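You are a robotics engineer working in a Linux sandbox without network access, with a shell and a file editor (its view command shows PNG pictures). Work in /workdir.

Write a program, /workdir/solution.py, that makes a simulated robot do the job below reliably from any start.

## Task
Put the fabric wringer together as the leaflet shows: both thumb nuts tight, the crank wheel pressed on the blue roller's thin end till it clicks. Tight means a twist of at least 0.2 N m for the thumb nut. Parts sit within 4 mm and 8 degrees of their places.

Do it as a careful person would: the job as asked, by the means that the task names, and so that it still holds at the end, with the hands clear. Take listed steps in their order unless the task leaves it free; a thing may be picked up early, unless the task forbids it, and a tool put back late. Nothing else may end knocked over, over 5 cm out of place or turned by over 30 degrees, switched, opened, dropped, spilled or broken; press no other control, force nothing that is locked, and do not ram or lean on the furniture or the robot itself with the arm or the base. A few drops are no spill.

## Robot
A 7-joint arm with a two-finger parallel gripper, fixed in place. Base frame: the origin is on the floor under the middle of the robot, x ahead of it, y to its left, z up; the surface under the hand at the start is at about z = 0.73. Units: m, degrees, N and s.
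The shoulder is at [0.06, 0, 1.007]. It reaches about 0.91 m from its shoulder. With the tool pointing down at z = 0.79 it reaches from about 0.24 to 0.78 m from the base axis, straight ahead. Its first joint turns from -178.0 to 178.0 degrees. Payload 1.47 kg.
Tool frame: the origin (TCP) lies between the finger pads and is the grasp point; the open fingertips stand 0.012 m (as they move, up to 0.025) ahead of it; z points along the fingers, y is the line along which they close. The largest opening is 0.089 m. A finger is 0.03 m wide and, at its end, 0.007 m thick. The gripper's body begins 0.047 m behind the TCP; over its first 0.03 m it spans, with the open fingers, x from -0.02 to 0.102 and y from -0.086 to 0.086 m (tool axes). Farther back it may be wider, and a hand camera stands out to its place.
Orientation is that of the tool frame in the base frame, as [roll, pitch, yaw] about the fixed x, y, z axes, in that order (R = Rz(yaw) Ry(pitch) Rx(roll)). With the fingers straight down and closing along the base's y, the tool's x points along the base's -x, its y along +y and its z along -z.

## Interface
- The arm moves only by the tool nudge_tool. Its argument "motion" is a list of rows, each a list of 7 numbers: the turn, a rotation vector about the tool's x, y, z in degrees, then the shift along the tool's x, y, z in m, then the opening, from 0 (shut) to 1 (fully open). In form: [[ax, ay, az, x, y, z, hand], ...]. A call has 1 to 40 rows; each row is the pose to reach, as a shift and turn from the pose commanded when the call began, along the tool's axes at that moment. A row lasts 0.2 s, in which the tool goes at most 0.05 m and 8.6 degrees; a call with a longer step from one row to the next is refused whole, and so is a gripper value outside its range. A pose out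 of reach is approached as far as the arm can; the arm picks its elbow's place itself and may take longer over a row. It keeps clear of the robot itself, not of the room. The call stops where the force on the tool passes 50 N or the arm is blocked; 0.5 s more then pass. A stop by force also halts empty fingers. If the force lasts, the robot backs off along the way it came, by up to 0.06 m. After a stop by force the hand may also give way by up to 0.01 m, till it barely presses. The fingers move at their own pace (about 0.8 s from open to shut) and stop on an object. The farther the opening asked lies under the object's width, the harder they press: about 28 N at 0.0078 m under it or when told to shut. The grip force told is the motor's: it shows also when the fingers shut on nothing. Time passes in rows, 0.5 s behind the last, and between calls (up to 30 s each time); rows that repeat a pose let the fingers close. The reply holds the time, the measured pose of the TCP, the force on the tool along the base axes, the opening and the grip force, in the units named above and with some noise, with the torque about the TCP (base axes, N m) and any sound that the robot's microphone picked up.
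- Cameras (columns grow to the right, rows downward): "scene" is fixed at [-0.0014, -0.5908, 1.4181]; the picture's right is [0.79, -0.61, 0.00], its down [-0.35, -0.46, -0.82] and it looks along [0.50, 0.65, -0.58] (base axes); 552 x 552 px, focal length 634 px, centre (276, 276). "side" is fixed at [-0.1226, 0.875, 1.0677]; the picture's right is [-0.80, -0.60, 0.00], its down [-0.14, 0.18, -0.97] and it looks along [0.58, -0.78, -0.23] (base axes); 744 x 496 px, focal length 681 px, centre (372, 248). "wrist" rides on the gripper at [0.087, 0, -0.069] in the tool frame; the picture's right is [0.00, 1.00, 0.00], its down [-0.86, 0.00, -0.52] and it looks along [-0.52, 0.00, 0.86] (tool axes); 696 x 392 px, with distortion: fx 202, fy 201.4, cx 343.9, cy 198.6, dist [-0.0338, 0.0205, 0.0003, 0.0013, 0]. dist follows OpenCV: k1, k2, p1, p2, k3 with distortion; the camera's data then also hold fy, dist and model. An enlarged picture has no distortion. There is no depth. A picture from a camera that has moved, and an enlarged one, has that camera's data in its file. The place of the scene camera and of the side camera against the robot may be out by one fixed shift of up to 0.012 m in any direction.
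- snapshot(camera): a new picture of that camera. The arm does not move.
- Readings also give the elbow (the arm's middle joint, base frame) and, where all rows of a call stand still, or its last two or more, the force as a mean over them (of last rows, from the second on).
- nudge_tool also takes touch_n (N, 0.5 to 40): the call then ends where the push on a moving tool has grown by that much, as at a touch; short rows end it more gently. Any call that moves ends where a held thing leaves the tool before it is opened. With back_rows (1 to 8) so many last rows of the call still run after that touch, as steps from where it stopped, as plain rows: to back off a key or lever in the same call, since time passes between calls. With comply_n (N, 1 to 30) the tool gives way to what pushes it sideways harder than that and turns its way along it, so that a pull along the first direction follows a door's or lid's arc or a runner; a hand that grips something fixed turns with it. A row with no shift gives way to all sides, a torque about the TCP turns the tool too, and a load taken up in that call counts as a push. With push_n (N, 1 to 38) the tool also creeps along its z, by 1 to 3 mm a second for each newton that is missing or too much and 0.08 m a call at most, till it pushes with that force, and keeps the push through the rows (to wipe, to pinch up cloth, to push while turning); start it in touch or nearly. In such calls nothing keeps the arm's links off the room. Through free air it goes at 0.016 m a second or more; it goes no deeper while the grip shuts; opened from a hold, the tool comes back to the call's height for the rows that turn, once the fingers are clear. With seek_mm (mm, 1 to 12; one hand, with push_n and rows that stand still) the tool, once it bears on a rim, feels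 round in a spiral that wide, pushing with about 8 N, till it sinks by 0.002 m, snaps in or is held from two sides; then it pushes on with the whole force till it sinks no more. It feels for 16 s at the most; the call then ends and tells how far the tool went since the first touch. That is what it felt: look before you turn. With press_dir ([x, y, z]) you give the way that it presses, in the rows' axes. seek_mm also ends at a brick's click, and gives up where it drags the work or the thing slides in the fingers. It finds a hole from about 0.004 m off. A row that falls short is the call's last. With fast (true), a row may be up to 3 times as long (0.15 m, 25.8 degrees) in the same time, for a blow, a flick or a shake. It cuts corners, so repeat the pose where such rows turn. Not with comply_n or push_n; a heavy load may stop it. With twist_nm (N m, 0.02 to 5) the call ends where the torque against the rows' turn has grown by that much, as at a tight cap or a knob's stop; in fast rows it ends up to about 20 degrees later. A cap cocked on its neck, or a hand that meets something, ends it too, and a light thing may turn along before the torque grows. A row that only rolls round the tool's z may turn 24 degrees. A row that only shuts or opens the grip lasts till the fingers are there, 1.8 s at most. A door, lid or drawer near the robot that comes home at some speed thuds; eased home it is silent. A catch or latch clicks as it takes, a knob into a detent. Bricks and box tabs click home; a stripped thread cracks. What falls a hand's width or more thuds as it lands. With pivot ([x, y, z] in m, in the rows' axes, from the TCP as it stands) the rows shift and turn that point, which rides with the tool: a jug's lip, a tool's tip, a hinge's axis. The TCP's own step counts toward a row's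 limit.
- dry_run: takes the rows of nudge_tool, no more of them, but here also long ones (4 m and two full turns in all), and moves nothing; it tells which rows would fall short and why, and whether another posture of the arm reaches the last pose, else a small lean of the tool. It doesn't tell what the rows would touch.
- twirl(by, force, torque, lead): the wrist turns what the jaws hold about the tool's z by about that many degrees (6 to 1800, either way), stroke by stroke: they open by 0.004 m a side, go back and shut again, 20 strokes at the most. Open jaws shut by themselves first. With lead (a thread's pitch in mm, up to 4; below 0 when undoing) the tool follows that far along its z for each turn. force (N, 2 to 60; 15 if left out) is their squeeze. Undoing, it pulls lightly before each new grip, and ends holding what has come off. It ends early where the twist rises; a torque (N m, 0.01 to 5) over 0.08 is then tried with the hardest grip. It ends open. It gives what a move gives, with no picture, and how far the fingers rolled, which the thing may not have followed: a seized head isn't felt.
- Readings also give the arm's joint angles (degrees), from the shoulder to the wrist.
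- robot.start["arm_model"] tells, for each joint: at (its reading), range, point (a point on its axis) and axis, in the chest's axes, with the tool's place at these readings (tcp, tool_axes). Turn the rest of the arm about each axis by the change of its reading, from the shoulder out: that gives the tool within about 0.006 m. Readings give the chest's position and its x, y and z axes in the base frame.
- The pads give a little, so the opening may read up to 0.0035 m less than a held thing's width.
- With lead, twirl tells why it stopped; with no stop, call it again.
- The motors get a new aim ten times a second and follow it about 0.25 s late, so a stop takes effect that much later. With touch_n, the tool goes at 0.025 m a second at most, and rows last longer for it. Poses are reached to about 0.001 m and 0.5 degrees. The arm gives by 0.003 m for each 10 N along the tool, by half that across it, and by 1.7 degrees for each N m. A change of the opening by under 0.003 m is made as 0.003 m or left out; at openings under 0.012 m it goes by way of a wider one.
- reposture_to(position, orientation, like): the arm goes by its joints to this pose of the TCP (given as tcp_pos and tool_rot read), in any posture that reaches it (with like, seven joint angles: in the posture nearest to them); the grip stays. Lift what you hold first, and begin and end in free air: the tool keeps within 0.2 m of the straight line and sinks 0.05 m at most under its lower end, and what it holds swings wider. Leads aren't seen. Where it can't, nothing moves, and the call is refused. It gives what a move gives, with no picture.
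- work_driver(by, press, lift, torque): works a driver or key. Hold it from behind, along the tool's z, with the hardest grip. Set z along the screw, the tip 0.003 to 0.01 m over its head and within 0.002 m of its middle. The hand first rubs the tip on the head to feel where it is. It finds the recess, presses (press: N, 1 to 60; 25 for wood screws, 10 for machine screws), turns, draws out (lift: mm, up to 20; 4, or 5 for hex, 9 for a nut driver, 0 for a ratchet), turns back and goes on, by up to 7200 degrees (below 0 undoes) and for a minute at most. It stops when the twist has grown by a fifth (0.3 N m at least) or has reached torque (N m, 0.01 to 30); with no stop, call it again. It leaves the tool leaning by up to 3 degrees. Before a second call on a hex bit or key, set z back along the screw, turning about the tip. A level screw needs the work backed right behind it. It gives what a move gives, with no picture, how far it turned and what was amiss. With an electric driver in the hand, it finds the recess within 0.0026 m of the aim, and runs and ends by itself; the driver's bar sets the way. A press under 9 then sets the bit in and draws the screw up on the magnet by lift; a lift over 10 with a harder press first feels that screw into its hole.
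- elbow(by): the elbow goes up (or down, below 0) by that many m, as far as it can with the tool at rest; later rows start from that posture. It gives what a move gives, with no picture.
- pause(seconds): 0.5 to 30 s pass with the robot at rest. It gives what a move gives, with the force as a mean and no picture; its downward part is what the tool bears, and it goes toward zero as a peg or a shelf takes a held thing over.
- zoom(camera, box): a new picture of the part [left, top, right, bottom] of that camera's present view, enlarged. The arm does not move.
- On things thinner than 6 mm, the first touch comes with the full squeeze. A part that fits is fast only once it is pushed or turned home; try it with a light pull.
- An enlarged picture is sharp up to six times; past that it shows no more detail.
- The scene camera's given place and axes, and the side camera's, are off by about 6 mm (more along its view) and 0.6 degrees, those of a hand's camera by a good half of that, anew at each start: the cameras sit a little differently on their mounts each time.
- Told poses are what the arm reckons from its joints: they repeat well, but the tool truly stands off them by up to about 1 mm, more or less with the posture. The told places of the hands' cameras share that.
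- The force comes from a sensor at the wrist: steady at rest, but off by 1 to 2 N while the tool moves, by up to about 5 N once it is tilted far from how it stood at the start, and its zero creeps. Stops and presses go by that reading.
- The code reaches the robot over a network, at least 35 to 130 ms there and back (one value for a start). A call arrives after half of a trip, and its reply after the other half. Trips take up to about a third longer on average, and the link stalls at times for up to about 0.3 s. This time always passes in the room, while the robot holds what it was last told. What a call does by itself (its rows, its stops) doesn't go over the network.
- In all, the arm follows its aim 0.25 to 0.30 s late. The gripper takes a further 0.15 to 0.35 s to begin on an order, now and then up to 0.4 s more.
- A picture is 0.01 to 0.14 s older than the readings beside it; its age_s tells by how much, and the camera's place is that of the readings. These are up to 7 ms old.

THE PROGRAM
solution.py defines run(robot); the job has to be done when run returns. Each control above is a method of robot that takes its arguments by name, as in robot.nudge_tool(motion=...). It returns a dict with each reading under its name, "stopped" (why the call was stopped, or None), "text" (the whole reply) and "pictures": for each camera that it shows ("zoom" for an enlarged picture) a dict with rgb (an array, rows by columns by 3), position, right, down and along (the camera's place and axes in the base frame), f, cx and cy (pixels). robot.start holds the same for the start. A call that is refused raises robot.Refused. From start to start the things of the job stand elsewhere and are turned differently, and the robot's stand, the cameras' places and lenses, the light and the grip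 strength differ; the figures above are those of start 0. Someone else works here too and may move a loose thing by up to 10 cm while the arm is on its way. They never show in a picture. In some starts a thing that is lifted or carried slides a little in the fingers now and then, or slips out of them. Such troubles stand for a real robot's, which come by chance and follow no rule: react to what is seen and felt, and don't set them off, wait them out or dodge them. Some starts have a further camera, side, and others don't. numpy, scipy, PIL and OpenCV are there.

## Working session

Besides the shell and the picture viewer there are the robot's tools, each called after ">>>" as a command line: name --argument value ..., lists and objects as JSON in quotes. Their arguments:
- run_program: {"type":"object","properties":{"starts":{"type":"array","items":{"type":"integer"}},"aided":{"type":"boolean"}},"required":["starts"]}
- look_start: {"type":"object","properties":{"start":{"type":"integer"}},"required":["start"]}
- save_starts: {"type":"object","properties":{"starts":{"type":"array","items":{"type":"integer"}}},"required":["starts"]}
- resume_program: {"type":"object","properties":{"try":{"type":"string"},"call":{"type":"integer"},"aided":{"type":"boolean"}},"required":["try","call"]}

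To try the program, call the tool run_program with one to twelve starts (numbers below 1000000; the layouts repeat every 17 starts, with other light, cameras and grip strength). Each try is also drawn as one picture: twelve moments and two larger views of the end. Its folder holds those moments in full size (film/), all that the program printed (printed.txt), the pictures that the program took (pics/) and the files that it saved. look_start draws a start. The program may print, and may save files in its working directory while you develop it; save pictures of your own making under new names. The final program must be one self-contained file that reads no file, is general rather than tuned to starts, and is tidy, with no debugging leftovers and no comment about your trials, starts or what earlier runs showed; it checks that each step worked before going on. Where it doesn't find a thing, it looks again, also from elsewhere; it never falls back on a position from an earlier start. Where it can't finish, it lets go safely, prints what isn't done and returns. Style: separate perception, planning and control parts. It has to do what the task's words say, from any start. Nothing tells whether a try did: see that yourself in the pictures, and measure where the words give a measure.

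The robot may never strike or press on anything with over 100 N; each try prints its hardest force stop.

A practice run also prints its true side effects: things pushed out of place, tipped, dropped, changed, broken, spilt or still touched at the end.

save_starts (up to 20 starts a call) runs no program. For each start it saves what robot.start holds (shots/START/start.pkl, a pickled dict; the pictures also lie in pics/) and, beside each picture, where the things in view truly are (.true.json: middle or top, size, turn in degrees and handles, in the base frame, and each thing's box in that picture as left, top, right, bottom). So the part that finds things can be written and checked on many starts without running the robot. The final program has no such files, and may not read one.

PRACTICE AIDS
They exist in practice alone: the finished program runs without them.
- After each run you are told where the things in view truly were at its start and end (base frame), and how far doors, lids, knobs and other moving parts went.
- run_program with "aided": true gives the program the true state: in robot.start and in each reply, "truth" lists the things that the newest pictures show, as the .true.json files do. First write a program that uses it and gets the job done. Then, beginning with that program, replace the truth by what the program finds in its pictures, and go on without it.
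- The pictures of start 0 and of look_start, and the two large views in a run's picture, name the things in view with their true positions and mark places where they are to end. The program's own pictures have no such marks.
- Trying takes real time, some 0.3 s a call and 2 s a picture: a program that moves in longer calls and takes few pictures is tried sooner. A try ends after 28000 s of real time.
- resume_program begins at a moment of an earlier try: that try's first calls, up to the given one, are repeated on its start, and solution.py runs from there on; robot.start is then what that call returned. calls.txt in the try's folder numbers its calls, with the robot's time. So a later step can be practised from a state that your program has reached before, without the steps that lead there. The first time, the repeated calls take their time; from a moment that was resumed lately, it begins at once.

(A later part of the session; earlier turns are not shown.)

```bash
cd /workdir && cat src/00_head.py src/10_geom.py src/20_parts.py
```

```text
"""Assembles the fabric wringer in the order of its leaflet.

Sections: geometry (poses, solids, the parts' drawings), perception (cameras, finding and
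fitting parts), planning (arm model, clearance, choice of grips), control (moves and guarded
moves) and the job itself.  Lengths are in metres unless a table says millimetres.
"""
import functools
import itertools
import math

import cv2
import numpy as np
from scipy import ndimage
from scipy.spatial.transform import Rotation

MM = 0.001
X, Y, Z = np.eye(3)


# ======================================================================================
# Geometry
# ======================================================================================

def turn(axis, degrees):
    """Rotation matrix about an axis."""
    x, y, z = unit(axis)
    cross = np.array([[0, -z, y], [z, 0, -x], [-y, x, 0]])
    angle = math.radians(degrees)
    return np.eye(3) + math.sin(angle) * cross + (1 - math.cos(angle)) * cross @ cross


def unit(v):
    v = np.asarray(v, float)
    return v / max(np.linalg.norm(v), 1e-12)


def pose(position=(0, 0, 0), rotation=None):
    """4 x 4 pose from a position and a rotation matrix."""
    result = np.eye(4)
    result[:3, 3] = position
    if rotation is not None:
        result[:3, :3] = rotation
    return result


def squared(matrix):
    """The rotation matrix nearest to a rounded one."""
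    u, _, v = np.linalg.svd(matrix)
    return u @ v


def spin(axis, degrees):
    """Pose that only turns."""
    return pose(rotation=turn(axis, degrees))


def inverse(p):
    return pose(-p[:3, :3].T @ p[:3, 3], p[:3, :3].T)


def apply(p, points):
    return np.asarray(points, float) @ p[:3, :3].T + p[:3, 3]


def shifted(p, offset):
    """The pose moved by an offset along the base axes."""
    return pose(p[:3, 3] + offset, p[:3, :3])


def twist(values):
    """Small pose from a shift (m) and a rotation vector (radians)."""
    angle = np.linalg.norm(values[3:])
    return pose(values[:3], turn(values[3:], math.degrees(angle)) if angle > 0 else None)


def rotation_vector(rotation):
    return Rotation.from_matrix(rotation).as_rotvec(degrees=True)


def angle_between(a, b):
    return math.degrees(math.acos(np.clip(unit(a) @ unit(b), -1, 1)))


def heading(v):
    return math.degrees(math.atan2(v[1], v[0]))


def wrap(degrees):
    return (degrees + 180) % 360 - 180


def gap_between(a, b):
    """Distance (m) and angle (degrees) between two poses."""
    return (np.linalg.norm(a[:3, 3] - b[:3, 3]),
            np.linalg.norm(rotation_vector(a[:3, :3].T @ b[:3, :3])))


def aligning(a, b):
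    """The least rotation that takes direction a to direction b."""
    axis = np.cross(a, b)
    if np.linalg.norm(axis) < 1e-9:
        axis = np.cross(a, X if abs(unit(a)[0]) < 0.9 else Y)
    return turn(axis, angle_between(a, b))


def between(waypoints, stride, swing):
    """Poses along straight pieces through the waypoints, at most a stride and a swing apart."""
    poses = [waypoints[0]]
    for a, b in zip(waypoints, waypoints[1:]):
        distance, angle = gap_between(a, b)
        count = max(1, math.ceil(max(distance / stride, angle / swing) - 1e-6))
        axis = rotation_vector(a[:3, :3].T @ b[:3, :3])
        poses += [pose(a[:3, 3] + (b[:3, 3] - a[:3, 3]) * s, a[:3, :3] @ turn(axis, angle * s))
                  for s in np.arange(1, count + 1) / count]
    return poses


def downward(yaw):
    """Tool rotation with the fingers straight down and the hand camera toward that heading."""
    return turn(Z, yaw) @ turn(X, 180)


class Solid:
    """A body made of boxes and of cylinders along its z, with flat marks drawn on it.

    All in millimetres: a box is (x0, x1, y0, y1, z0, z1), a cylinder (x, y, radius, z0, z1),
    a line two points, a ring (x, y, radius, z).  Plain boxes and cylinders take up room but
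    have no edges worth looking for.  Of a ribbed body only the outline and the marks count.
    """

    def __init__(self, boxes=(), cylinders=(), lines=(), rings=(), plain_boxes=(),
                 plain_cylinders=(), ribbed=False):
        self.ribbed = ribbed
        corners = np.array([*boxes, *plain_boxes], float).reshape(-1, 3, 2) * MM
        self.low, self.high = corners.min(axis=2), corners.max(axis=2)
        self.cylinders = np.array([*cylinders, *plain_cylinders], float).reshape(-1, 5) * MM
        self.cylinders[:, 3:].sort(axis=1)
        self.edged_boxes, self.edged_cylinders = len(boxes), len(cylinders)
        self.lines = np.array(lines, float).reshape(-1, 2, 3) * MM
        self.rings = np.array(rings, float).reshape(-1, 4) * MM
        c = self.cylinders
        lows = np.vstack([self.low, np.c_[c[:, :2] - c[:, 2:3], c[:, 3]]])
        highs = np.vstack([self.high, np.c_[c[:, :2] + c[:, 2:3], c[:, 4]]])
        self.bounds = np.array([lows.min(axis=0), highs.max(axis=0)])
        self.middle = self.bounds.mean(axis=0)
        self.radius = np.linalg.norm(self.bounds[1] - self.middle)
        self.corners = np.array(list(itertools.product(*self.bounds.T)))
        circle = np.array([turn(Z, a)[0] for a in range(0, 360, 20)])
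        self.hulls = [np.array(list(itertools.product(*box))) for box in corners]
        self.hulls += [np.vstack([circle * r + (x, y, z) for z in ends]) for x, y, r, *ends in c]

    def cast(self, eye, rays):
        """Depth along each ray to the first face that it hits, and a code for that face."""
        depth = np.full(len(rays), np.inf)
        face = np.full(len(rays), -1)
        rays = np.where(np.abs(rays) < 1e-12, 1e-12, rays)
        for low, high in zip(self.low, self.high):
            a, b = (low - eye) / rays, (high - eye) / rays
            near = np.minimum(a, b)
            enter = near.max(axis=1)
            hit = (enter < np.maximum(a, b).min(axis=1)) & (enter > 0) & (enter < depth)
            depth[hit], face[hit] = enter[hit], near[hit].argmax(axis=1)
        flat = (rays[:, :2] ** 2).sum(axis=1)
        for x, y, radius, z0, z1 in self.cylinders:
            offset = eye[:2] - (x, y)
            half = rays[:, :2] @ offset / flat
            square = half ** 2 - (offset @ offset - radius ** 2) / flat
            root = np.sqrt(np.maximum(square, 0))
            a, b = (z0 - eye[2]) / rays[:, 2], (z1 - eye[2]) / rays[:, 2]
            side, cap = -half - root, np.minimum(a, b)
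            enter = np.maximum(side, cap)
            hit = ((square > 0) & (enter < np.minimum(root - half, np.maximum(a, b)))
                   & (enter > 0) & (enter < depth))
            depth[hit], face[hit] = enter[hit], np.where(side > cap, 3, 2)[hit]
        return depth, face

    def distance(self, points):
        """Signed distance of each point from the body."""
        best = np.full(len(points), np.inf)
        for low, high in zip(self.low, self.high):
            out = np.maximum(low - points, points - high)
            best = np.minimum(best, np.linalg.norm(np.maximum(out, 0), axis=1)
                              + np.minimum(out.max(axis=1), 0))
        for x, y, radius, z0, z1 in self.cylinders:
            a = np.hypot(points[:, 0] - x, points[:, 1] - y) - radius
            b = np.maximum(z0 - points[:, 2], points[:, 2] - z1)
            best = np.minimum(best, np.hypot(np.maximum(a, 0), np.maximum(b, 0))
                              + np.minimum(np.maximum(a, b), 0))
        return best

    def edges(self, eye, step):
        """Points and tangents of the edges seen from the eye, and which are on the outline."""
        segments, circles = [(a, b, True) for a, b in self.lines], [(*r, True) for r in self.rings]
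        for low, high in zip(self.low[:self.edged_boxes], self.high):
            for axis, (a, b) in itertools.product(range(3), itertools.product((0, 1), repeat=2)):
                start = np.where(np.roll([0, a, b], axis), high, low)
                segments.append((start, np.where(np.arange(3) == axis, high, start), False))
        for x, y, radius, z0, z1 in self.cylinders[:self.edged_cylinders]:
            circles += [(x, y, radius, z0, False), (x, y, radius, z1, False)]
            away = math.hypot(eye[0] - x, eye[1] - y)
            for sign in (-1, 1) if away > radius else ():
                a = math.atan2(eye[1] - y, eye[0] - x) + sign * math.acos(radius / away)
                at = (x + radius * math.cos(a), y + radius * math.sin(a))
                segments.append((np.array([*at, z0]), np.array([*at, z1]), False))
        points, tangents, marks = [], [], []
        for a, b, mark in segments:
            count = max(1, round(np.linalg.norm(b - a) / step))
            points.append(a + np.outer((np.arange(count) + 0.5) / count, b - a))
            tangents.append(np.tile(unit(b - a), (count, 1)))
            marks.append(np.full(count, mark))
        for x, y, radius, z, mark in circles:
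            count = max(12, round(2 * math.pi * radius / step))
            a = np.arange(count) * 2 * math.pi / count
            points.append(np.c_[x + radius * np.cos(a), y + radius * np.sin(a), np.full(count, z)])
            tangents.append(np.c_[-np.sin(a), np.cos(a), np.zeros(count)])
            marks.append(np.full(count, mark))
        points, tangents, marks = np.vstack(points), np.vstack(tangents), np.concatenate(marks)

        # An edge shows where the rays just to either side of it end on different faces.
        rays = points - eye
        length = np.linalg.norm(rays, axis=1)
        side = np.cross(rays, tangents)
        side *= 0.004 * MM / (np.linalg.norm(side, axis=1, keepdims=True) + 1e-12)
        (left, left_face), (right, right_face) = (
            self.cast(eye, (rays + s) / length[:, None]) for s in (side, -side))
        outline = np.isinf(left) | np.isinf(right)
        stepped = np.abs(np.minimum(left, 9) - np.minimum(right, 9)) > MM
        differ = outline if self.ribbed else stepped | (left_face != right_face)
        seen = (np.minimum(left, right) > length - 0.8 * MM) & (marks | differ)
        return points[seen], tangents[seen], outline[seen]

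    def skin(self, step):
        """Points spread over the surface."""
        def steps(a, b):
            return np.linspace(a, b, max(2, math.ceil((b - a) / step) + 1))

        points = []
        for low, high in zip(self.low, self.high):
            grid = np.stack(np.meshgrid(*map(steps, low, high)), axis=-1).reshape(-1, 3)
            points.append(grid[(np.isclose(grid, low) | np.isclose(grid, high)).any(axis=1)])
        for x, y, radius, z0, z1 in self.cylinders:
            loops = [(radius, z) for z in steps(z0, z1)]
            loops += [(r, z) for r in steps(0, radius)[:-1] for z in (z0, z1)]
            for r, z in loops:
                a = steps(0, 2 * math.pi * r)[1:] / max(r, 1e-9)
                points.append(np.c_[x + r * np.cos(a), y + r * np.sin(a), np.full(len(a), z)])
        points = np.vstack(points)
        return points[self.distance(points) > -0.2 * MM]


# ======================================================================================
# The parts and the hand, drawn in millimetres
# ======================================================================================

ENDS = (1, -1)
UPRIGHT, LYING, HALF_TURN, END_FOR_END = np.eye(4), spin(Y, 90), spin(Z, 180), spin(X, 180)
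FULL_OPENING = 0.0888
BASE_PLATE = (-121, 121, -58, 58, 0, 13)
ARROWS = [pair for e in ENDS for pair in itertools.combinations(
    [(39.7, e * 36.5, 14.3), (39.7, e * 55.4, 14.3), (90, e * 46, 14.3)], 2)]
THIN_END = (0, 0, 5, 118.5, 137.5)


def frame_solid():
    """Origin under the base's middle, x along the rollers toward the red arrows."""
    boxes = []
    for e, s in itertools.product(ENDS, ENDS):
        cheek = (e * 98.2, e * 111.5)
        boxes += [(*cheek, s * 8.3, s * 26.6, 14, 134), (*cheek, s * 26.6, s * 56.8, 14, 64.5),
                  (*cheek, s * 26.6, s * 38.4, 64.5, 75.6), (*cheek, s * 52.4, s * 56.8, 64.5, 75.5),
                  (e * 30.3, e * 81.2, s * 29.3, s * 32.1, 14, 18.6)]
    for e in ENDS:
        boxes += [(e * 94.1, e * 115.6, -15.8, 15.8, 14, 27.3),
                  (e * 81.2, e * 84, -32.1, 32.1, 14, 18.6)]
    studs = [(e * 105, e * 17.5, 3, 134, 158.8) for e in ENDS]
    return Solid(boxes, studs, ARROWS, plain_boxes=[BASE_PLATE])


def slider_solid(*peg):
    """A bearing or a pressure block: a core that runs in a cheek's slot, between two flanges."""
    flanges = [(e * 7.85, e * 10.35, -14.8, 14.8, 0, 18) for e in ENDS]
    return Solid([*flanges, (-7.85, 7.85, -7.1, 7.1, 0, 18)], peg)


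def roller_solid(*thin_end):
    collars = [(0, 0, 11, e * 86.1, e * 90.6) for e in ENDS]
    return Solid(cylinders=[(0, 0, 18, -74.7, 74.7), (0, 0, 7, -118.5, 118.5), *collars, *thin_end])


def fingertip(opening):
    """How far the fingertips stand ahead of the TCP: the fingers swing on arcs."""
    return math.sqrt(0.055 ** 2 - (0.035465 - (FULL_OPENING - opening) / 2) ** 2) - 0.030


@functools.lru_cache
def hand_solid(opening):
    """The room that the gripper and its camera take up, in the tool frame."""
    half, tip = opening / 2 / MM, fingertip(opening) / MM
    boxes = [(-25, 25, -50, 50, -70, -47), (-37.5, 37.5, -50, 50, -154, -70),
             (-55, -31, -17, 17, -121, -84), (72, 98, -22, 22, -103, -69),
             (98, 107, -22, 22, -97, -80), (35, 84, -22, 22, -128, -98)]
    for e in ENDS:
        boxes += [(-15, 15, e * half, e * (half + 7), tip - 39, tip),
                  (-11, 11, e * (half + 7), e * (half + 12), tip - 39, tip - 8),
                  (-18, 18, e * (half + 5), e * (half + 18), tip - 54, tip - 39),
                  (-18, 18, e * 30, e * max(half + 33, 55), -99, tip - 54)]
    return Solid(plain_boxes=boxes, plain_cylinders=[(0, 0, 37.5, -154, -200)])


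@functools.lru_cache
def hand_skin(opening):
    return hand_solid(opening).skin(6 * MM)


class Kind:
    """A sort of part.

    across: its width between the fingers.  rests: the ways in which it may lie on a table, the
    usual one first.  likenesses: the turns after which it is as good as before.  patch: for a
    long part, the length, width and height of its coloured top.  mark: what tells its ends apart.
    cradle: what it is laid out on.  room: the space to keep clear of, if more than the solid.
    """

    def __init__(self, name, solid, colour, across, rests, likenesses=(), patch=None, mark=None,
                 cradle=None, room=None):
        self.name, self.solid, self.colour, self.across = name, solid, colour, across * MM
        self.mark, self.cradle, self.room = mark, cradle, room or solid
        hull = np.vstack(self.room.hulls)
        self.rests = [shifted(rest, -Z * apply(rest, hull)[:, 2].min()) for rest in rests]
        self.round = not len(solid.low)
        self.reversible = bool(likenesses)
        self.likenesses = [like @ spin(Z, roll) for like in (UPRIGHT, *likenesses)
                           for roll in range(0, 360, 10 if self.round else 360)]
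        self.patch = None if patch is None else np.array(patch) * MM
        self.skin = self.room.skin(6 * MM)


def cradle_solid(half_length, height):
    chocks = [(e * (half_length - 18), e * half_length, -22, 22, 0, height) for e in ENDS]
    return Solid(plain_boxes=[(-half_length, half_length, -26, 26, 0, 6), *chocks])


FRAME = Kind("frame", frame_solid(), "green", 14, [UPRIGHT], patch=(242, 116, 14),
             mark=Solid(lines=ARROWS, plain_boxes=[BASE_PLATE]))
PAN = Kind("drip pan", Solid([(-79.5, 79.5, -27.7, 27.7, 0, 16)]), "steel", 56, [UPRIGHT],
           [HALF_TURN], patch=(159, 55, 16))
BAR = Kind("top bar", Solid([(-121, 121, -28, 28, 0, 12)],
                            rings=[(e * 105, e * 17.5, 3.8, 12) for e in ENDS]),
           "wood", 56, [UPRIGHT], [HALF_TURN], patch=(242, 56, 12))
BLUE_ROLLER = Kind("blue roller", roller_solid(THIN_END), "blue", 35.6, [LYING],
                   patch=(150, 36, 25), mark=Solid(cylinders=[THIN_END]),
                   cradle=cradle_solid(112, 34))
WHITE_ROLLER = Kind("white roller", roller_solid(), "white", 35.6, [LYING], [END_FOR_END],
                    patch=(150, 36, 25), cradle=cradle_solid(112, 34))
ROD = Kind("guide rod", Solid(cylinders=[(0, 0, 6, -115.5, 115.5),
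                                         *[(0, 0, 8.7, e * 115.5, e * 121) for e in ENDS]]),
           "steel", 11.6, [LYING], [END_FOR_END], patch=(242, 12, 18), cradle=cradle_solid(86, 26))
BEARING = Kind("bearing", slider_solid(), "brass", 21, [UPRIGHT, LYING, spin(X, 90)], [HALF_TURN])
BLOCK = Kind("pressure block", slider_solid((0, 0, 3.85, 18, 26)), "black", 21,
             [UPRIGHT, LYING, spin(X, 90), spin(X, 145), spin(Y, 130)], [HALF_TURN])
SPRING = Kind("spring", Solid(cylinders=[(0, 0, 6.65, 1.2, 18.8)],
                              rings=[(0, 0, 4.6, z) for z in (1.2, 18.8)], ribbed=True),
              "red", 13.6, [UPRIGHT, LYING], [shifted(END_FOR_END, 20 * MM * Z)],
              room=Solid(plain_cylinders=[(0, 0, 6.8, 0, 20)]))
NUT = Kind("thumb nut", Solid(cylinders=[(0, 0, 13.7, 4.8, 14.9), (0, 0, 7, 0, 4.8)],
                              rings=[(0, 0, 3.2, z) for z in (0, 14.9)]), "brass", 28,
           [spin(Y, tilt) for tilt in (0, 35, 60, 90, 180)])
WHEEL = Kind("crank wheel", Solid(cylinders=[(0, 0, 27.3, 19.5, 30.3), (0, 0, 13.5, 0, 19.5)]),
             "red", 55.6, [spin(Y, tilt) for tilt in (0, 55)],
             room=Solid(plain_cylinders=[(0, 0, 27.3, 19.5, 56), (0, 0, 13.5, 0, 19.5)]))
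LONG_KINDS = [PAN, BAR, BLUE_ROLLER, WHITE_ROLLER, ROD]
SMALL_KINDS = [WHEEL, BEARING, NUT, BLOCK, SPRING]
```

```bash
cd /workdir && cat src/30_view.py src/32_find.py
```

```text
# ======================================================================================
# Perception
# ======================================================================================

class Camera:
    """A pinhole camera; eye is its pose, with x to the picture's right and y down."""

    def __init__(self, eye, focal, centre, size):
        self.eye, self.focal = eye, focal
        self.centre, self.size = np.array(centre, float), np.array(size, int)

    def pixels(self, in_camera):
        return self.centre + self.focal * in_camera[..., :2] / np.maximum(in_camera[..., 2:], MM)

    def project(self, points):
        return self.pixels(apply(inverse(self.eye), points))

    def level(self, height):
        """Homography from the level plane at that height to the array of pixels."""
        lens = np.diag([self.focal, self.focal, 1.0])
        lens[:2, 2] = self.centre - 0.5
        return lens @ (inverse(self.eye) @ pose(height * Z))[:3, [0, 1, 3]]

    def ground(self, column, row, height):
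        """The point at that height which shows at a pixel."""
        x, y, w = np.linalg.solve(self.level(height), [column, row, 1])
        return np.array([x / w, y / w, height])

    def scale(self, point):
        """Pixels per metre at a point."""
        return self.focal / max(apply(inverse(self.eye), point)[2], 0.02)

    def shows(self, pixels, border=4):
        return ((pixels > border) & (pixels < self.size - border)).all(axis=-1)

    def window(self, point, radius, size):
        """A camera in the same place that shows only the surroundings of a point."""
        ray = point - self.eye[:3, 3]
        eye = pose(self.eye[:3, 3], aligning(self.eye[:3, 2], ray) @ self.eye[:3, :3])
        return Camera(eye, size / 2 / radius * np.linalg.norm(ray), [size / 2] * 2, [size] * 2)

    def redraw(self, image, camera, height):
        """What another camera would see of this one's image, were all in it at that height."""
        homography = camera.level(height) @ np.linalg.inv(self.level(height))
        return cv2.warpPerspective(image, homography, tuple(camera.size))

    def silhouette(self, *bodies):
        """Mask of the pixels that these (solid, pose) pairs cover."""
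        mask = np.zeros(self.size[::-1], np.uint8)
        for solid, where in bodies:
            to_camera = inverse(self.eye) @ where
            for hull in solid.hulls:
                points = apply(to_camera, hull)
                if points[:, 2].min() > 0.01:
                    corners = ((self.pixels(points) - 0.5) * 8).astype(np.int32)
                    cv2.fillConvexPoly(mask, cv2.convexHull(corners), 1, shift=3)
        return mask


def ramp(values, low, high):
    return np.clip((values - low) / (high - low), 0, 1)


class View(Camera):
    """A picture without distortion.

    mount corrects the place that is told for its camera.  balance is the table's colour in an
    earlier picture, which stands in when this one shows too little of the table.
    """

    def __init__(self, picture, mount=np.eye(4), balance=None):
        self.rgb = np.asarray(picture["rgb"])
        axes = squared(np.array([picture["right"], picture["down"], picture["along"]]).T)
        self.told = pose(picture["position"], axes)
        super().__init__(self.told @ inverse(mount), picture["f"], (picture["cx"], picture["cy"]),
                         self.rgb.shape[1::-1])
        self.tones = cv2.GaussianBlur(np.log(self.rgb.astype(np.float32) + 25), (0, 0), 0.9)
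        self.smooth = cv2.GaussianBlur(self.rgb, (0, 0), 0.8)
        red, green, blue = np.log(self.smooth.astype(np.float32) + 8).transpose(2, 0, 1)
        self.hues = warm, cold, _ = np.array([red - green, blue - green, green])
        beige = (np.abs(warm - 0.15) < 0.2) & (np.abs(cold + 0.4) < 0.28) & (green > 4.2)
        if balance is None or beige.mean() > 0.35:
            balance = np.median(self.hues[:, beige | (not beige.any())], axis=1)
        self.balance = balance

    def colours(self):
        """How much each pixel looks like each material, judged against the table's own colour."""
        warm, cold, light = self.hues - self.balance[:, None, None]
        around = cv2.resize(ndimage.median_filter(light[::12, ::12], 9), tuple(self.size))
        glint = ramp(light - np.maximum(around, 0), 0.15, 0.3) * (self.smooth[..., 0] > 245)
        plain = ramp(np.abs(warm), 0.25, 0.17)
        grey = plain * ramp(cold, 0.04, 0.11) * ramp(cold, 0.42, 0.34)
        return {
            "green": ramp(warm, -0.13, -0.25) * ramp(cold, 0.35, 0.25),
            "red": ramp(warm, 0.3, 0.5),
            "blue": ramp(cold, 0.25, 0.38) * ramp(light, -0.2, -0.4),
            "brass": np.maximum(ramp(cold, -0.28, -0.48) * ramp(warm, 0.6, 0.45), glint),
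            "black": plain * ramp(light - np.maximum(around, -0.3), -0.45, -0.75)
                     * ramp(cold, -0.3, -0.1),
            "steel": grey * ramp(light, -1.3, -1.0),
            "white": grey * ramp(light, -0.35, -0.05),
            "wood": ramp(warm - cold, 0.05, 0.15) * ramp(cold, -0.5, -0.4) * ramp(warm, 0.4, 0.3)
                    * ramp(light, -0.6, -0.35),
            "table": ramp(np.hypot(warm, cold), 0.25, 0.15) * ramp(light, -0.8, -0.55),
        }

    def layers(self):
        return np.dstack([self.tones, 0.3 * self.colours["red"].astype(np.float32)])

    def find_edges(self, pixels, normals, reach, by_red):
        """Offset along each normal of the likeliest edge within reach, and its contrast.

        by_red: the points at which only a change from red to not red counts.
        """
        offsets = np.arange(-reach - 1.5, reach + 1.6, 0.5)
        tangents = normals[:, ::-1] * (1, -1)
        line = pixels[:, None] + offsets[:, None] * normals[:, None] - 0.5
        profile = np.mean([cv2.remap(self.layers, (line + k * tangents[:, None]).astype(np.float32),
                                     None, cv2.INTER_LINEAR, borderMode=cv2.BORDER_REPLICATE)
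                           for k in (-1.5, 0, 1.5)], axis=0)
        profile *= np.where(by_red[:, None, None], (0, 0, 0, 1), (1, 1, 1, 0))
        slope = np.linalg.norm(profile[:, 4:] - profile[:, :-4], axis=2)
        before, here, after = slope[:, :-2], slope[:, 1:-1], slope[:, 2:]
        offsets = offsets[3:-3]
        merit = np.where((here >= after) & (here > before),
                         np.sqrt(here) * np.exp(-(offsets / reach) ** 2), 0)
        best = np.arange(len(pixels)), merit.argmax(axis=1)
        bend = np.minimum(before[best] - 2 * here[best] + after[best], -1e-9)
        return (offsets[best[1]] + np.clip(0.25 * (before[best] - after[best]) / bend, -0.5, 0.5),
                np.where(merit[best] > 0, here[best], 0))


class Unknown:
    """A pose to be measured: a guess, and how far off it may be (mm and degrees, own axes)."""

    def __init__(self, guess, spread):
        self.guess = guess
        self.spread = np.array(spread, float) * np.repeat([MM, math.radians(1)], 3)
        self.deviation = np.zeros(6)

    @property
    def pose(self):
        return self.guess @ twist(self.deviation * self.spread)


class Sighting:
    """A solid in a view.  The chain of poses, known or not, leads from the camera to the solid."""

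    def __init__(self, view, solid, *chain, screens=()):
        self.view, self.solid, self.chain, self.screens = view, solid, chain, screens
        self.sample()

    @classmethod
    def of(cls, view, solid, *chain, **options):
        """A sighting whose chain starts at the base frame."""
        return cls(view, solid, inverse(view.eye), *chain, **options)

    def links(self):
        poses = [link.pose if isinstance(link, Unknown) else link for link in self.chain]
        return list(itertools.accumulate(poses, np.matmul))

    def sample(self):
        """Picks the edge points that are in the picture and not behind one of the screens."""
        to_camera = self.links()[-1]
        self.scale = self.view.focal / max(apply(to_camera, self.solid.middle)[2], 0.05)
        step = max(3 / self.scale, self.solid.radius / 60)
        points, tangents, outline = self.solid.edges(inverse(to_camera)[:3, 3], step)
        in_camera = apply(to_camera, points)
        pixels = self.view.pixels(in_camera)
        rays = in_camera / np.linalg.norm(in_camera, axis=1, keepdims=True)
        keep = (self.view.shows(pixels) & (in_camera[:, 2] > 0.02)
                & (np.abs((tangents @ to_camera[:3, :3].T * rays).sum(axis=1)) < 0.97))
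        for solid, where in self.screens:
            local = inverse(where) @ self.view.eye
            depth = solid.cast(local[:3, 3], rays[keep] @ local[:3, :3].T)[0]
            keep[keep] = depth > np.linalg.norm(in_camera[keep], axis=1) - 1.0 * MM
        self.share = keep.sum() / max(len(keep), 1)
        self.points, self.tangents, self.outline = points[keep], tangents[keep], outline[keep]
        self.by_red = self.outline & self.solid.ribbed

    def trace(self):
        """Camera-frame points, pixels and picture normals of the edge points."""
        to_camera = self.links()[-1]
        points = apply(to_camera, self.points)
        pixels = self.view.pixels(points)
        along = self.view.pixels(apply(to_camera, self.points + 0.1 * MM * self.tangents)) - pixels
        along /= np.linalg.norm(along, axis=1, keepdims=True) + 1e-12
        return points, pixels, along[:, ::-1] * (-1, 1)

    def equations(self, unknowns, reach):
        """How the unknowns move each edge point, how far it has to go, and its weight."""
        points, pixels, normals = self.trace()
        reach = min(max(2.0, reach * self.scale), 45)
        offsets, contrast = self.view.find_edges(pixels, normals, reach, self.by_red)
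        slant = (normals * points[:, :2]).sum(axis=1) / points[:, 2]
        pull = self.view.focal * np.c_[normals, -slant] / points[:, 2:]
        rows = np.zeros((len(points), len(unknowns), 6))
        for link, to_camera in zip(self.chain, self.links()):
            if isinstance(link, Unknown):
                local, lever = pull @ to_camera[:3, :3], apply(inverse(to_camera), points)
                rows[:, unknowns.index(link)] = np.c_[local, np.cross(lever, local)] * link.spread
        return (rows.reshape(len(points), -1) / reach, offsets / reach,
                np.clip(contrast / 0.15, 0, 1) ** 2)

    def support(self):
        """The share of its edges that the picture shows, among those of the worst direction."""
        if len(self.points) < 12:
            return 0.0
        _, pixels, normals = self.trace()
        slack = max(1.2, (1.2 if self.solid.ribbed else 0.6) * MM * self.scale)
        offsets, contrast = self.view.find_edges(pixels, normals, 2 * slack, self.by_red)
        found = np.clip(contrast / 0.1, 0, 1) * (np.abs(offsets) < slack)
        directions = np.linalg.eigh(normals.T @ normals)[1]
        weights = (normals @ directions).T ** 4 * (1 + self.outline)
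        return float((weights @ found / (weights.sum(axis=1) + 1)).min())


def fit(sightings, reach):
    """Moves the unknown poses till the solids' edges lie on the pictures' edges."""
    unknowns = list({id(link): link for s in sightings for link in s.chain
                     if isinstance(link, Unknown)}.values())
    finest = (2.0 if sightings[0].solid.ribbed else 0.6) * MM
    for stage, span in enumerate(np.geomspace(reach, min(reach, finest), 6)):
        if stage == 3:
            for sighting in sightings:
                sighting.sample()
        blocks = [s.equations(unknowns, span) for s in sightings if len(s.points) > 3]
        if not blocks:
            return
        rows, offsets, trust = (np.concatenate(part) for part in zip(*blocks))
        deviations = np.concatenate([u.deviation for u in unknowns])
        change = np.zeros(len(deviations))
        for _ in range(6):
            weights = 2 * trust / (1 + ((offsets - rows @ change) / 0.35) ** 2) ** 2
            change = np.linalg.solve(rows.T @ (rows * weights[:, None]) + np.eye(len(change)),
                                     rows.T @ (weights * offsets) - deviations)
        for unknown, step in zip(unknowns, change.reshape(-1, 6)):
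            unknown.deviation = unknown.deviation + step


class Item:
    """A part that has been seen somewhere, and how sure that is."""

    def __init__(self, kind, where, merit=1.0):
        self.kind, self.pose, self.merit = kind, where, merit
        self.share = 1.0

    @property
    def body(self):
        return self.kind.solid, self.pose

    @property
    def middle(self):
        return apply(self.pose, self.kind.solid.middle)

    def surroundings(self, margin):
        """The corners of a box around it."""
        solid = self.kind.solid
        return apply(self.pose, solid.corners + margin * np.sign(solid.corners - solid.middle))

    def nearest_likeness(self, other):
        """Of the poses that look just like its own, the one turned least from another pose."""
        same = max((self.pose @ like for like in self.kind.likenesses),
                   key=lambda p: np.trace(p[:3, :3].T @ other[:3, :3]))
        if self.kind.round:
            return pose(same[:3, 3], aligning(other[:3, 2], same[:3, 2]) @ other[:3, :3])
        return same

    def clashes(self, other):
        """Whether the two can't both be there."""
        return min(a.kind.solid.distance(apply(inverse(a.pose), [b.middle]))[0]
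                   for a, b in ((self, other), (other, self))) < 7 * MM


def refine(item, views, spread, reach, screens=None):
    """The item fitted to the views; spread is along the base axes, x turned to its length."""
    length = item.pose[:3, 2 if item.kind.round else 0]
    anchor = pose(item.middle, turn(Z, heading(length)))
    unknown, held = Unknown(anchor, spread), inverse(anchor) @ item.pose
    sightings = [Sighting.of(view, item.kind.solid, unknown, held, screens=hiding)
                 for view, hiding in zip(views, screens or [()] * len(views))]
    fit(sightings, reach)
    item = Item(item.kind, unknown.pose @ held, min(s.support() for s in sightings))
    item.share = max(s.share for s in sightings)
    return item


def peaks(image, floor, gap, most):
    """Column and row of the highest spots of an image."""
    tops = np.argwhere((image > floor) & (image == ndimage.maximum_filter(image, 2 * gap + 1)))
    found = []
    for top in sorted(tops, key=lambda at: -image[tuple(at)]):
        if all(np.abs(top[::-1] - other).max() > gap for other in found):
            found.append(top[::-1])
    return found[:most]


def overhead(centre, yaw, span, grain):
    """A camera far above a point, whose pixels are squares of that grain on the table."""
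    size = round(span / grain)
    return Camera(pose(centre + 10 * Z, downward(yaw)), 10 / grain, [size / 2] * 2, [size] * 2)


def stamp(mask, rim):
    """Weights that give the mean of an image within a mask less the mean just around it."""
    around = cv2.dilate(mask, np.ones((2 * rim + 3,) * 2)) - cv2.dilate(mask, np.ones((3, 3)))
    return (mask / max(mask.sum(), 1) - around / max(around.sum(), 1)).astype(np.float32)


def long_guesses(view, kind, colour, centre, span):
    """Poses at which a patch of the part's colour, length and width shows around a centre."""
    grain = 2.5 * MM
    length, width, height = kind.patch
    centre = centre + height * Z
    colour = cv2.GaussianBlur(colour, (0, 0), max(0.3, 0.4 * grain * view.scale(centre)))
    inner = 2 * np.round(kind.patch[:2] / grain / 2).astype(int) + 1
    found = []
    for yaw in range(0, 180, 3):
        camera = overhead(centre, yaw, span, grain)
        top = view.redraw(colour, camera, centre[2])
        within, outer = (cv2.boxFilter(top, -1, tuple(s), normalize=False)
                         for s in (inner, inner + 8))
        match = within / inner.prod() - (outer - within) / ((inner + 8).prod() - inner.prod())
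        for _ in range(3):
            _, merit, _, (column, row) = cv2.minMaxLoc(match)
            found.append((merit, pose(camera.ground(column, row, centre[2]), turn(Z, yaw))))
            cv2.rectangle(match, (column - inner[0], row - inner[1] - 3),
                          (column + inner[0], row + inner[1] + 3), 0, -1)
    best = []
    for merit, where in sorted(found, key=lambda f: -f[0]):
        offsets = [np.abs(apply(inverse(other), where[:3, 3])) for other in best]
        if merit > 0.25 and all(x > 0.6 * length or y > width + 0.01 for x, y, _ in offsets):
            best.append(where)
    rest = pose(rotation=kind.rests[0][:3, :3]) if kind.round else pose(-height * Z)
    flips = [UPRIGHT] if kind.reversible else [UPRIGHT, HALF_TURN]
    return [slid @ flip @ rest for where in best[:4] for flip in flips
            for slid in slides(view, kind, colour, where, rest)]


def slides(view, kind, colour, where, rest):
    """A long part's guess moved along its length, where a patch of colour places it worst."""
    if kind is not FRAME:
        return [where @ pose(slide * MM * X) for slide in (0, -7, 7)]
    options = [where @ pose(slide * MM * X) for slide in range(-48, 49, 6)]
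    return [max(options, key=lambda at: colour_match(view, Item(kind, at @ rest), colour))]


def small_guesses(view, kind, colour, spot, height):
    """The resting poses near a spot whose silhouettes match the coloured pixels best."""
    size, margin = 72, 12
    camera = view.window(spot, 1.2 * kind.solid.radius + 12 * MM, size)
    blur = 0.4 * view.scale(spot) / camera.scale(spot)
    patch = view.redraw(cv2.GaussianBlur(colour, (0, 0), max(0.3, blur)), camera, spot[2])
    found = []
    for rest in kind.rests:
        level = abs(rest[2, 2]) > 0.99
        matches = []
        for yaw in range(0, 180 if level else 360, 400 if level and kind.round else 12):
            where = pose(height * Z, turn(Z, yaw)) @ rest
            middle = apply(where, kind.solid.middle)
            where = shifted(where, camera.ground(*camera.centre - 0.5, middle[2]) - middle)
            mask = camera.silhouette((kind.solid, where))[margin:-margin, margin:-margin]
            _, merit, _, at = cv2.minMaxLoc(cv2.matchTemplate(patch, stamp(mask, 2), cv2.TM_CCORR))
            moved = camera.ground(*(camera.centre - 0.5 + at - margin), middle[2])
            matches.append((merit, shifted(where, moved - apply(where, kind.solid.middle))))
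        found.append(max(matches, key=lambda m: m[0]))
    floor = max(0.3, 0.85 * max(merit for merit, _ in found))
    return [where for merit, where in found if merit > floor]


def colour_match(view, item, colour):
    """How much more of its colour the item's silhouette has than what lies just around it."""
    solid = item.kind.solid
    if item.kind.patch is not None and item.kind.round:
        solid = Solid(cylinders=solid.cylinders[:1] / MM)
    rim = max(2, round(2.5 * MM * view.scale(item.middle)))
    return float((stamp(view.silhouette((solid, item.pose)), rim) * colour).sum())


def find(view, kinds, centre, span, known=(), hints=()):
    """Parts of these kinds on the surface around a centre, likeliest first.

    known: bodies that are already accounted for and may hide things.  hints: items to try too.
    """
    taken = cv2.dilate(view.silhouette(*known), np.ones((3, 3)))
    found = []
    for kind in kinds:
        colour = view.colours[kind.colour] * (1 - taken)
        if kind.patch is not None:
            guesses = long_guesses(view, kind, colour, centre, span)
            spread, reach = (5, 5, 6 if kind is FRAME else 2, 0, 0, 3), 7 * MM
        else:
            guesses = [where for spot in colour_spots(view, kind, colour, centre, span)
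                       for where in small_guesses(view, kind, colour, spot, centre[2])]
            spread, reach = (3, 3, 3, 3, 3, 8), 2.5 * MM
        for where in guesses + [hint.pose for hint in hints if hint.kind is kind]:
            item = refine(Item(kind, where), [view], spread, reach, [known])
            item.merit = math.sqrt(item.merit * item.share * max(0, colour_match(view, item, colour)))
            if kind.mark:
                mark = Sighting.of(view, kind.mark, item.pose, screens=known)
                item.merit *= 0.7 + 0.3 * (mark.support() if mark.share > 0.5 else 0.5)
            elif kind.patch is None and where[2, 2] < 0.99:
                item.merit *= 0.93
            found.append(item)
    return sifted(found)


def colour_spots(view, kind, colour, centre, span):
    """Places on the table with a spot of the part's colour and about its size."""
    grain, height = 2 * MM, centre[2] + kind.solid.middle[2]
    camera = overhead(centre, 0, span, grain)
    radius = 0.5 * kind.solid.radius / grain
    blur = max(0.3, 0.4 * grain * view.scale(centre))
    top, table = (view.redraw(cv2.GaussianBlur(c, (0, 0), blur), camera, height)
                  for c in (colour, view.colours["table"]))
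    spots = cv2.GaussianBlur(top, (0, 0), 0.8 * radius) - cv2.GaussianBlur(top, (0, 0), 3 * radius)
    spots *= cv2.GaussianBlur(table, (0, 0), 3 * radius) > 0.15
    return [camera.ground(*at, height) for at in peaks(spots, 0.2, round(2 * radius), 8)]


def sifted(items, floor=0.4):
    """The likely items, best first, less those that clash with a better one."""
    kept = []
    for item in sorted(items, key=lambda i: -i.merit):
        if item.merit > floor and not any(item.clashes(other) for other in kept):
            kept.append(item)
    return kept
```

```bash
cd /workdir && cat src/34_measure.py src/40_kin.py
```

```text
def settled(item, view, height, screens):
    """A small part fitted again as lying flat, and at the mat's height if it is about there."""
    down = item.pose[:3, :3].T @ -Z
    flat = down * (1, 1, 0) if item.kind.round and abs(down[2]) < 0.7 else np.round(down)
    if angle_between(down, flat) > 9 or np.abs(flat).sum() > 1.5:
        return item
    rotation = item.pose[:3, :3] @ aligning(flat, down)
    level = pose(item.middle - rotation @ item.kind.solid.middle, rotation)
    sunk = height - apply(level, item.kind.skin)[:, 2].min()
    on_mat = abs(sunk) < 4.5 * MM
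    ray = item.middle - view.eye[:3, 3]
    guess = Item(item.kind, shifted(level, ray / ray[2] * sunk * on_mat))
    found = refine(guess, [view], (2, 2, 0.2 if on_mat else 2, 0, 0, 5), 1.5 * MM, [screens])
    return Item(item.kind, found.pose, item.merit)


def coloured_share(view, item, screens):
    """How much of what ought to show of an item has its colour."""
    inner = cv2.erode(view.silhouette(item.body), np.ones((3, 3)))
    pixels = np.argwhere(inner)
    pixels = pixels[::1 + len(pixels) // 3000]
    rays = np.c_[(pixels[:, ::-1] + 0.5 - view.centre) / view.focal, np.ones(len(pixels))]
    depths = []
    for solid, where in [item.body, *screens]:
        local = inverse(where) @ view.eye
        depths.append(solid.cast(local[:3, 3], rays @ local[:3, :3].T)[0])
    shown = pixels[np.isfinite(depths[0]) & (np.argmin(depths, axis=0) == 0)]
    return float(view.colours[item.kind.colour][tuple(shown.T)].sum() / max(len(shown), 1))


def recognise(item, view, screens):
    """An item that may be partly hidden, fitted to a view and judged by edges and colour."""
    seen = refine(item, [view], (2, 2, 1.5, 3, 3, 3), 3 * MM, [screens])
    seen.merit = math.sqrt(seen.merit * coloured_share(view, seen, screens))
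    return seen


def measure_load(view, load, tool, hand):
    """How a part lies in the fingers, as an item in the tool frame.

    One picture tells a small part's height and lean poorly, so they count as unchanged unless
    the picture clearly says otherwise.
    """
    grip = pose(0.015 * Z)

    def fitted(start, spread):
        unknown = Unknown(grip @ start, spread)
        sighting = Sighting.of(view, load.kind.solid, tool, unknown, inverse(grip) @ load.pose,
                               screens=[hand])
        fit([sighting], 3 * MM)
        return Item(load.kind, unknown.pose @ inverse(grip) @ load.pose, sighting.support())

    free = (3, 0.6, 2.5, 1, 5, 1)
    steady = fitted(UPRIGHT, free if load.kind in LONG_KINDS else (2, 0.6, 0, 0, 0, 0))
    others = [fitted(UPRIGHT, free)]
    if max(steady.merit, others[0].merit) < 0.7:
        slips = itertools.product((0, -5 * MM, 5 * MM), (0, 5 * MM), (0, -5, 5, -12, 12, -22, 22))
        others += [fitted(pose((x, 0, z), turn(Y, tilt)), free) for x, z, tilt in slips]
    return max(steady, *others, key=lambda item: item.merit + 0.12 * (item is steady))


class HandCamera:
    """Takes enlarged pictures with the wrist camera and learns where it truly sits on the hand."""

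    def __init__(self, robot, tool):
        self.robot = robot
        self.lens = View(robot.start["pictures"]["wrist"])
        self.told = inverse(tool) @ self.lens.told
        self.mount, self.balance = np.eye(4), None

    def at(self, tool):
        """The whole camera as it stands at a pose of the tool."""
        return Camera(tool @ self.told @ inverse(self.mount), self.lens.focal, self.lens.centre,
                      self.lens.size)

    def look(self, tool, points):
        """An enlarged picture that holds the points, as far as the camera sees them."""
        size = self.lens.size
        pixels = np.clip(self.at(tool).project(points), 0, size)
        low, high = pixels.min(axis=0), pixels.max(axis=0)
        half = size / 2 * np.clip(((high - low + 6) / size).max(), 1 / 6, 0.999)
        middle = np.clip((low + high) / 2, half + 0.1, size - half - 0.1)
        box = np.concatenate([middle - half, middle + half])
        picture = self.robot.zoom(camera="wrist", box=box.tolist())["pictures"]["zoom"]
        view = View(picture, self.mount, self.balance)
        self.balance = view.balance
        return view

    def calibrate(self, looks, frame):
        """Learns the mount from (view, hand) pairs that show the frame; returns its pose."""
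        mount = Unknown(np.eye(4), (4, 4, 4, 0.5, 0.5, 0.5))
        place = Unknown(frame, (6, 6, 4, 0, 0, 2))
        sightings = []
        for view, hand in looks:
            slack = Unknown(frame, (0.3, 0.3, 0.3, 0.03, 0.03, 0.03))
            sightings.append(Sighting(view, FRAME.solid, mount, inverse(view.told), slack,
                                      inverse(frame), place, screens=[hand]))
        for reach in (9 * MM, 3 * MM):
            fit(sightings, reach)
        if min(sighting.support() for sighting in sightings) < 0.6:
            return None
        self.mount = mount.pose
        return place.pose

    def lower(self, distance):
        """Corrects the mount by a distance along the fingers."""
        eye = shifted(self.told @ inverse(self.mount), distance * Z)
        self.mount = inverse(eye) @ self.told


# ======================================================================================
# Planning
# ======================================================================================

class Kinematics:
    """The arm's joints: where they put the tool, and which angles reach a pose."""

    USUAL = np.array([0.0, 0.0, 0.0, 125.0, 0.0, 55.0, 0.0])
    STRAIN = np.array([0.0, 0.3, 1.0, 0.0, 0.25, 0.0, 0.1])
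    NEAREST = 0.2
    MARGIN = np.array([10.0, 10.0, 10.0, 3.0, 12.0, 10.0, 8.0])

    def __init__(self, start):
        model = start["arm_model"]
        chest = pose(start["chest position"], np.array(start["chest axes"]).T)
        self.at = np.array(model["at"])
        self.limits = np.array(model["range"]).T + np.outer([1, -1], self.MARGIN)
        self.points = apply(chest, model["point"])
        self.axes = np.array([unit(a) for a in model["axis"]]) @ chest[:3, :3].T
        self.tool = chest @ pose(model["tcp"], squared(np.array(model["tool_axes"]).T))
        self.shoulder = self.points[1]
        self.cross = np.array([np.cross(np.eye(3), a) for a in self.axes])

    def forward(self, joints):
        """Tool poses, joint points and joint axes for rows of joint angles."""
        angles = np.radians(np.atleast_2d(joints) - self.at)[..., None, None]
        steps = np.tile(np.eye(4), (len(angles), 7, 1, 1))
        steps[..., :3, :3] += (np.sin(angles) * self.cross
                               + (1 - np.cos(angles)) * (self.cross @ self.cross))
        steps[..., :3, 3] = self.points - np.einsum("njab,jb->nja", steps[..., :3, :3], self.points)
        for j in range(1, 7):
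            steps[:, j] = steps[:, j - 1] @ steps[:, j]
        points = np.einsum("njab,jb->nja", steps[..., :3, :3], self.points) + steps[..., :3, 3]
        axes = np.einsum("njab,jb->nja", steps[..., :3, :3], self.axes)
        return steps[:, 6] @ self.tool, points, axes

    def solve(self, targets, seeds, rounds=30, relax=0.0):
        """Joint angles for each target from its seed, and whether they reach it."""
        joints = np.array(seeds, float)
        for left in range(rounds, -1, -1):
            tools, points, axes = self.forward(joints)
            turns = targets[:, :3, :3] @ tools[:, :3, :3].transpose(0, 2, 1)
            error = np.c_[(targets - tools)[:, :3, 3], 0.3 * Rotation.from_matrix(turns).as_rotvec()]
            if left == 0:
                return joints, np.linalg.norm(error, axis=1) < 1.0 * MM
            columns = np.concatenate([np.cross(axes, tools[:, None, :3, 3] - points), 0.3 * axes], 2)
            drift = np.radians(self.USUAL - joints) * self.STRAIN * (relax if left > 8 else 0)
            error -= np.einsum("nja,nj->na", columns, drift)
            gram = columns.transpose(0, 2, 1) @ columns + 2e-4 * np.eye(6)
            step = np.degrees(drift + (columns @ np.linalg.solve(gram, error[..., None]))[..., 0])
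            step /= np.maximum(1, np.abs(step).max(axis=1, keepdims=True) / 25)
            joints = np.clip(joints + step, *self.limits)

    def strain(self, joints):
        """How awkward a posture is: far from the usual one, near a limit or near a dead point."""
        room = np.minimum(joints - self.limits[0], self.limits[1] - joints)
        cramped = (np.maximum(0, 1 - room[..., [4, 6]] / 25) ** 2).sum(axis=-1)
        cramped += np.maximum(0, 1 - room[..., 3] / 12) ** 2 / 2
        dead = np.maximum(0, 1 - joints[..., 5] / 22) ** 2
        return ((self.STRAIN * np.radians(joints - self.USUAL) ** 2).sum(axis=-1)
                + cramped + np.minimum(dead, 1.5))

    def postures(self, targets):
        """The least awkward posture for each target and its strain, infinite if out of reach."""
        targets = np.asarray(targets)
        variants = [(0, 0, 55), (0, 70, 55), (0, -70, 55), (0, 0, -25), (35, 0, 55), (-35, 0, 55)]
        seeds = np.tile(self.USUAL, (len(targets), len(variants), 1))
        seeds[:, :, [2, 4, 5]] = variants
        for target, rows in zip(targets, seeds):
            azimuth = heading(target[:3, 3] - 0.2 * target[:3, 2] - self.shoulder)
            rows[:, 0] = azimuth - rows[:, 2]
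        tools = self.forward(seeds.reshape(-1, 7))[0]
        many = np.repeat(targets, len(variants), axis=0)
        between = tools[:, :3, :3].transpose(0, 2, 1) @ many[:, :3, :3]
        roll = np.arctan2(between[:, 1, 0] - between[:, 0, 1], between[:, 0, 0] + between[:, 1, 1])
        seeds = seeds.reshape(-1, 7)
        seeds[:, 6] = np.degrees(roll)
        joints, reached = self.solve(many, seeds, relax=0.3)
        wrists = self.forward(joints)[1][:, 4] - self.shoulder
        reached &= (np.hypot(wrists[:, 0], wrists[:, 1]) > self.NEAREST) | (wrists[:, 2] > -0.005)
        strains = np.where(reached, self.strain(joints), np.inf).reshape(len(targets), -1)
        best = strains.argmin(axis=1) + np.arange(len(targets)) * len(variants)
        return joints[best], strains.min(axis=1)
```

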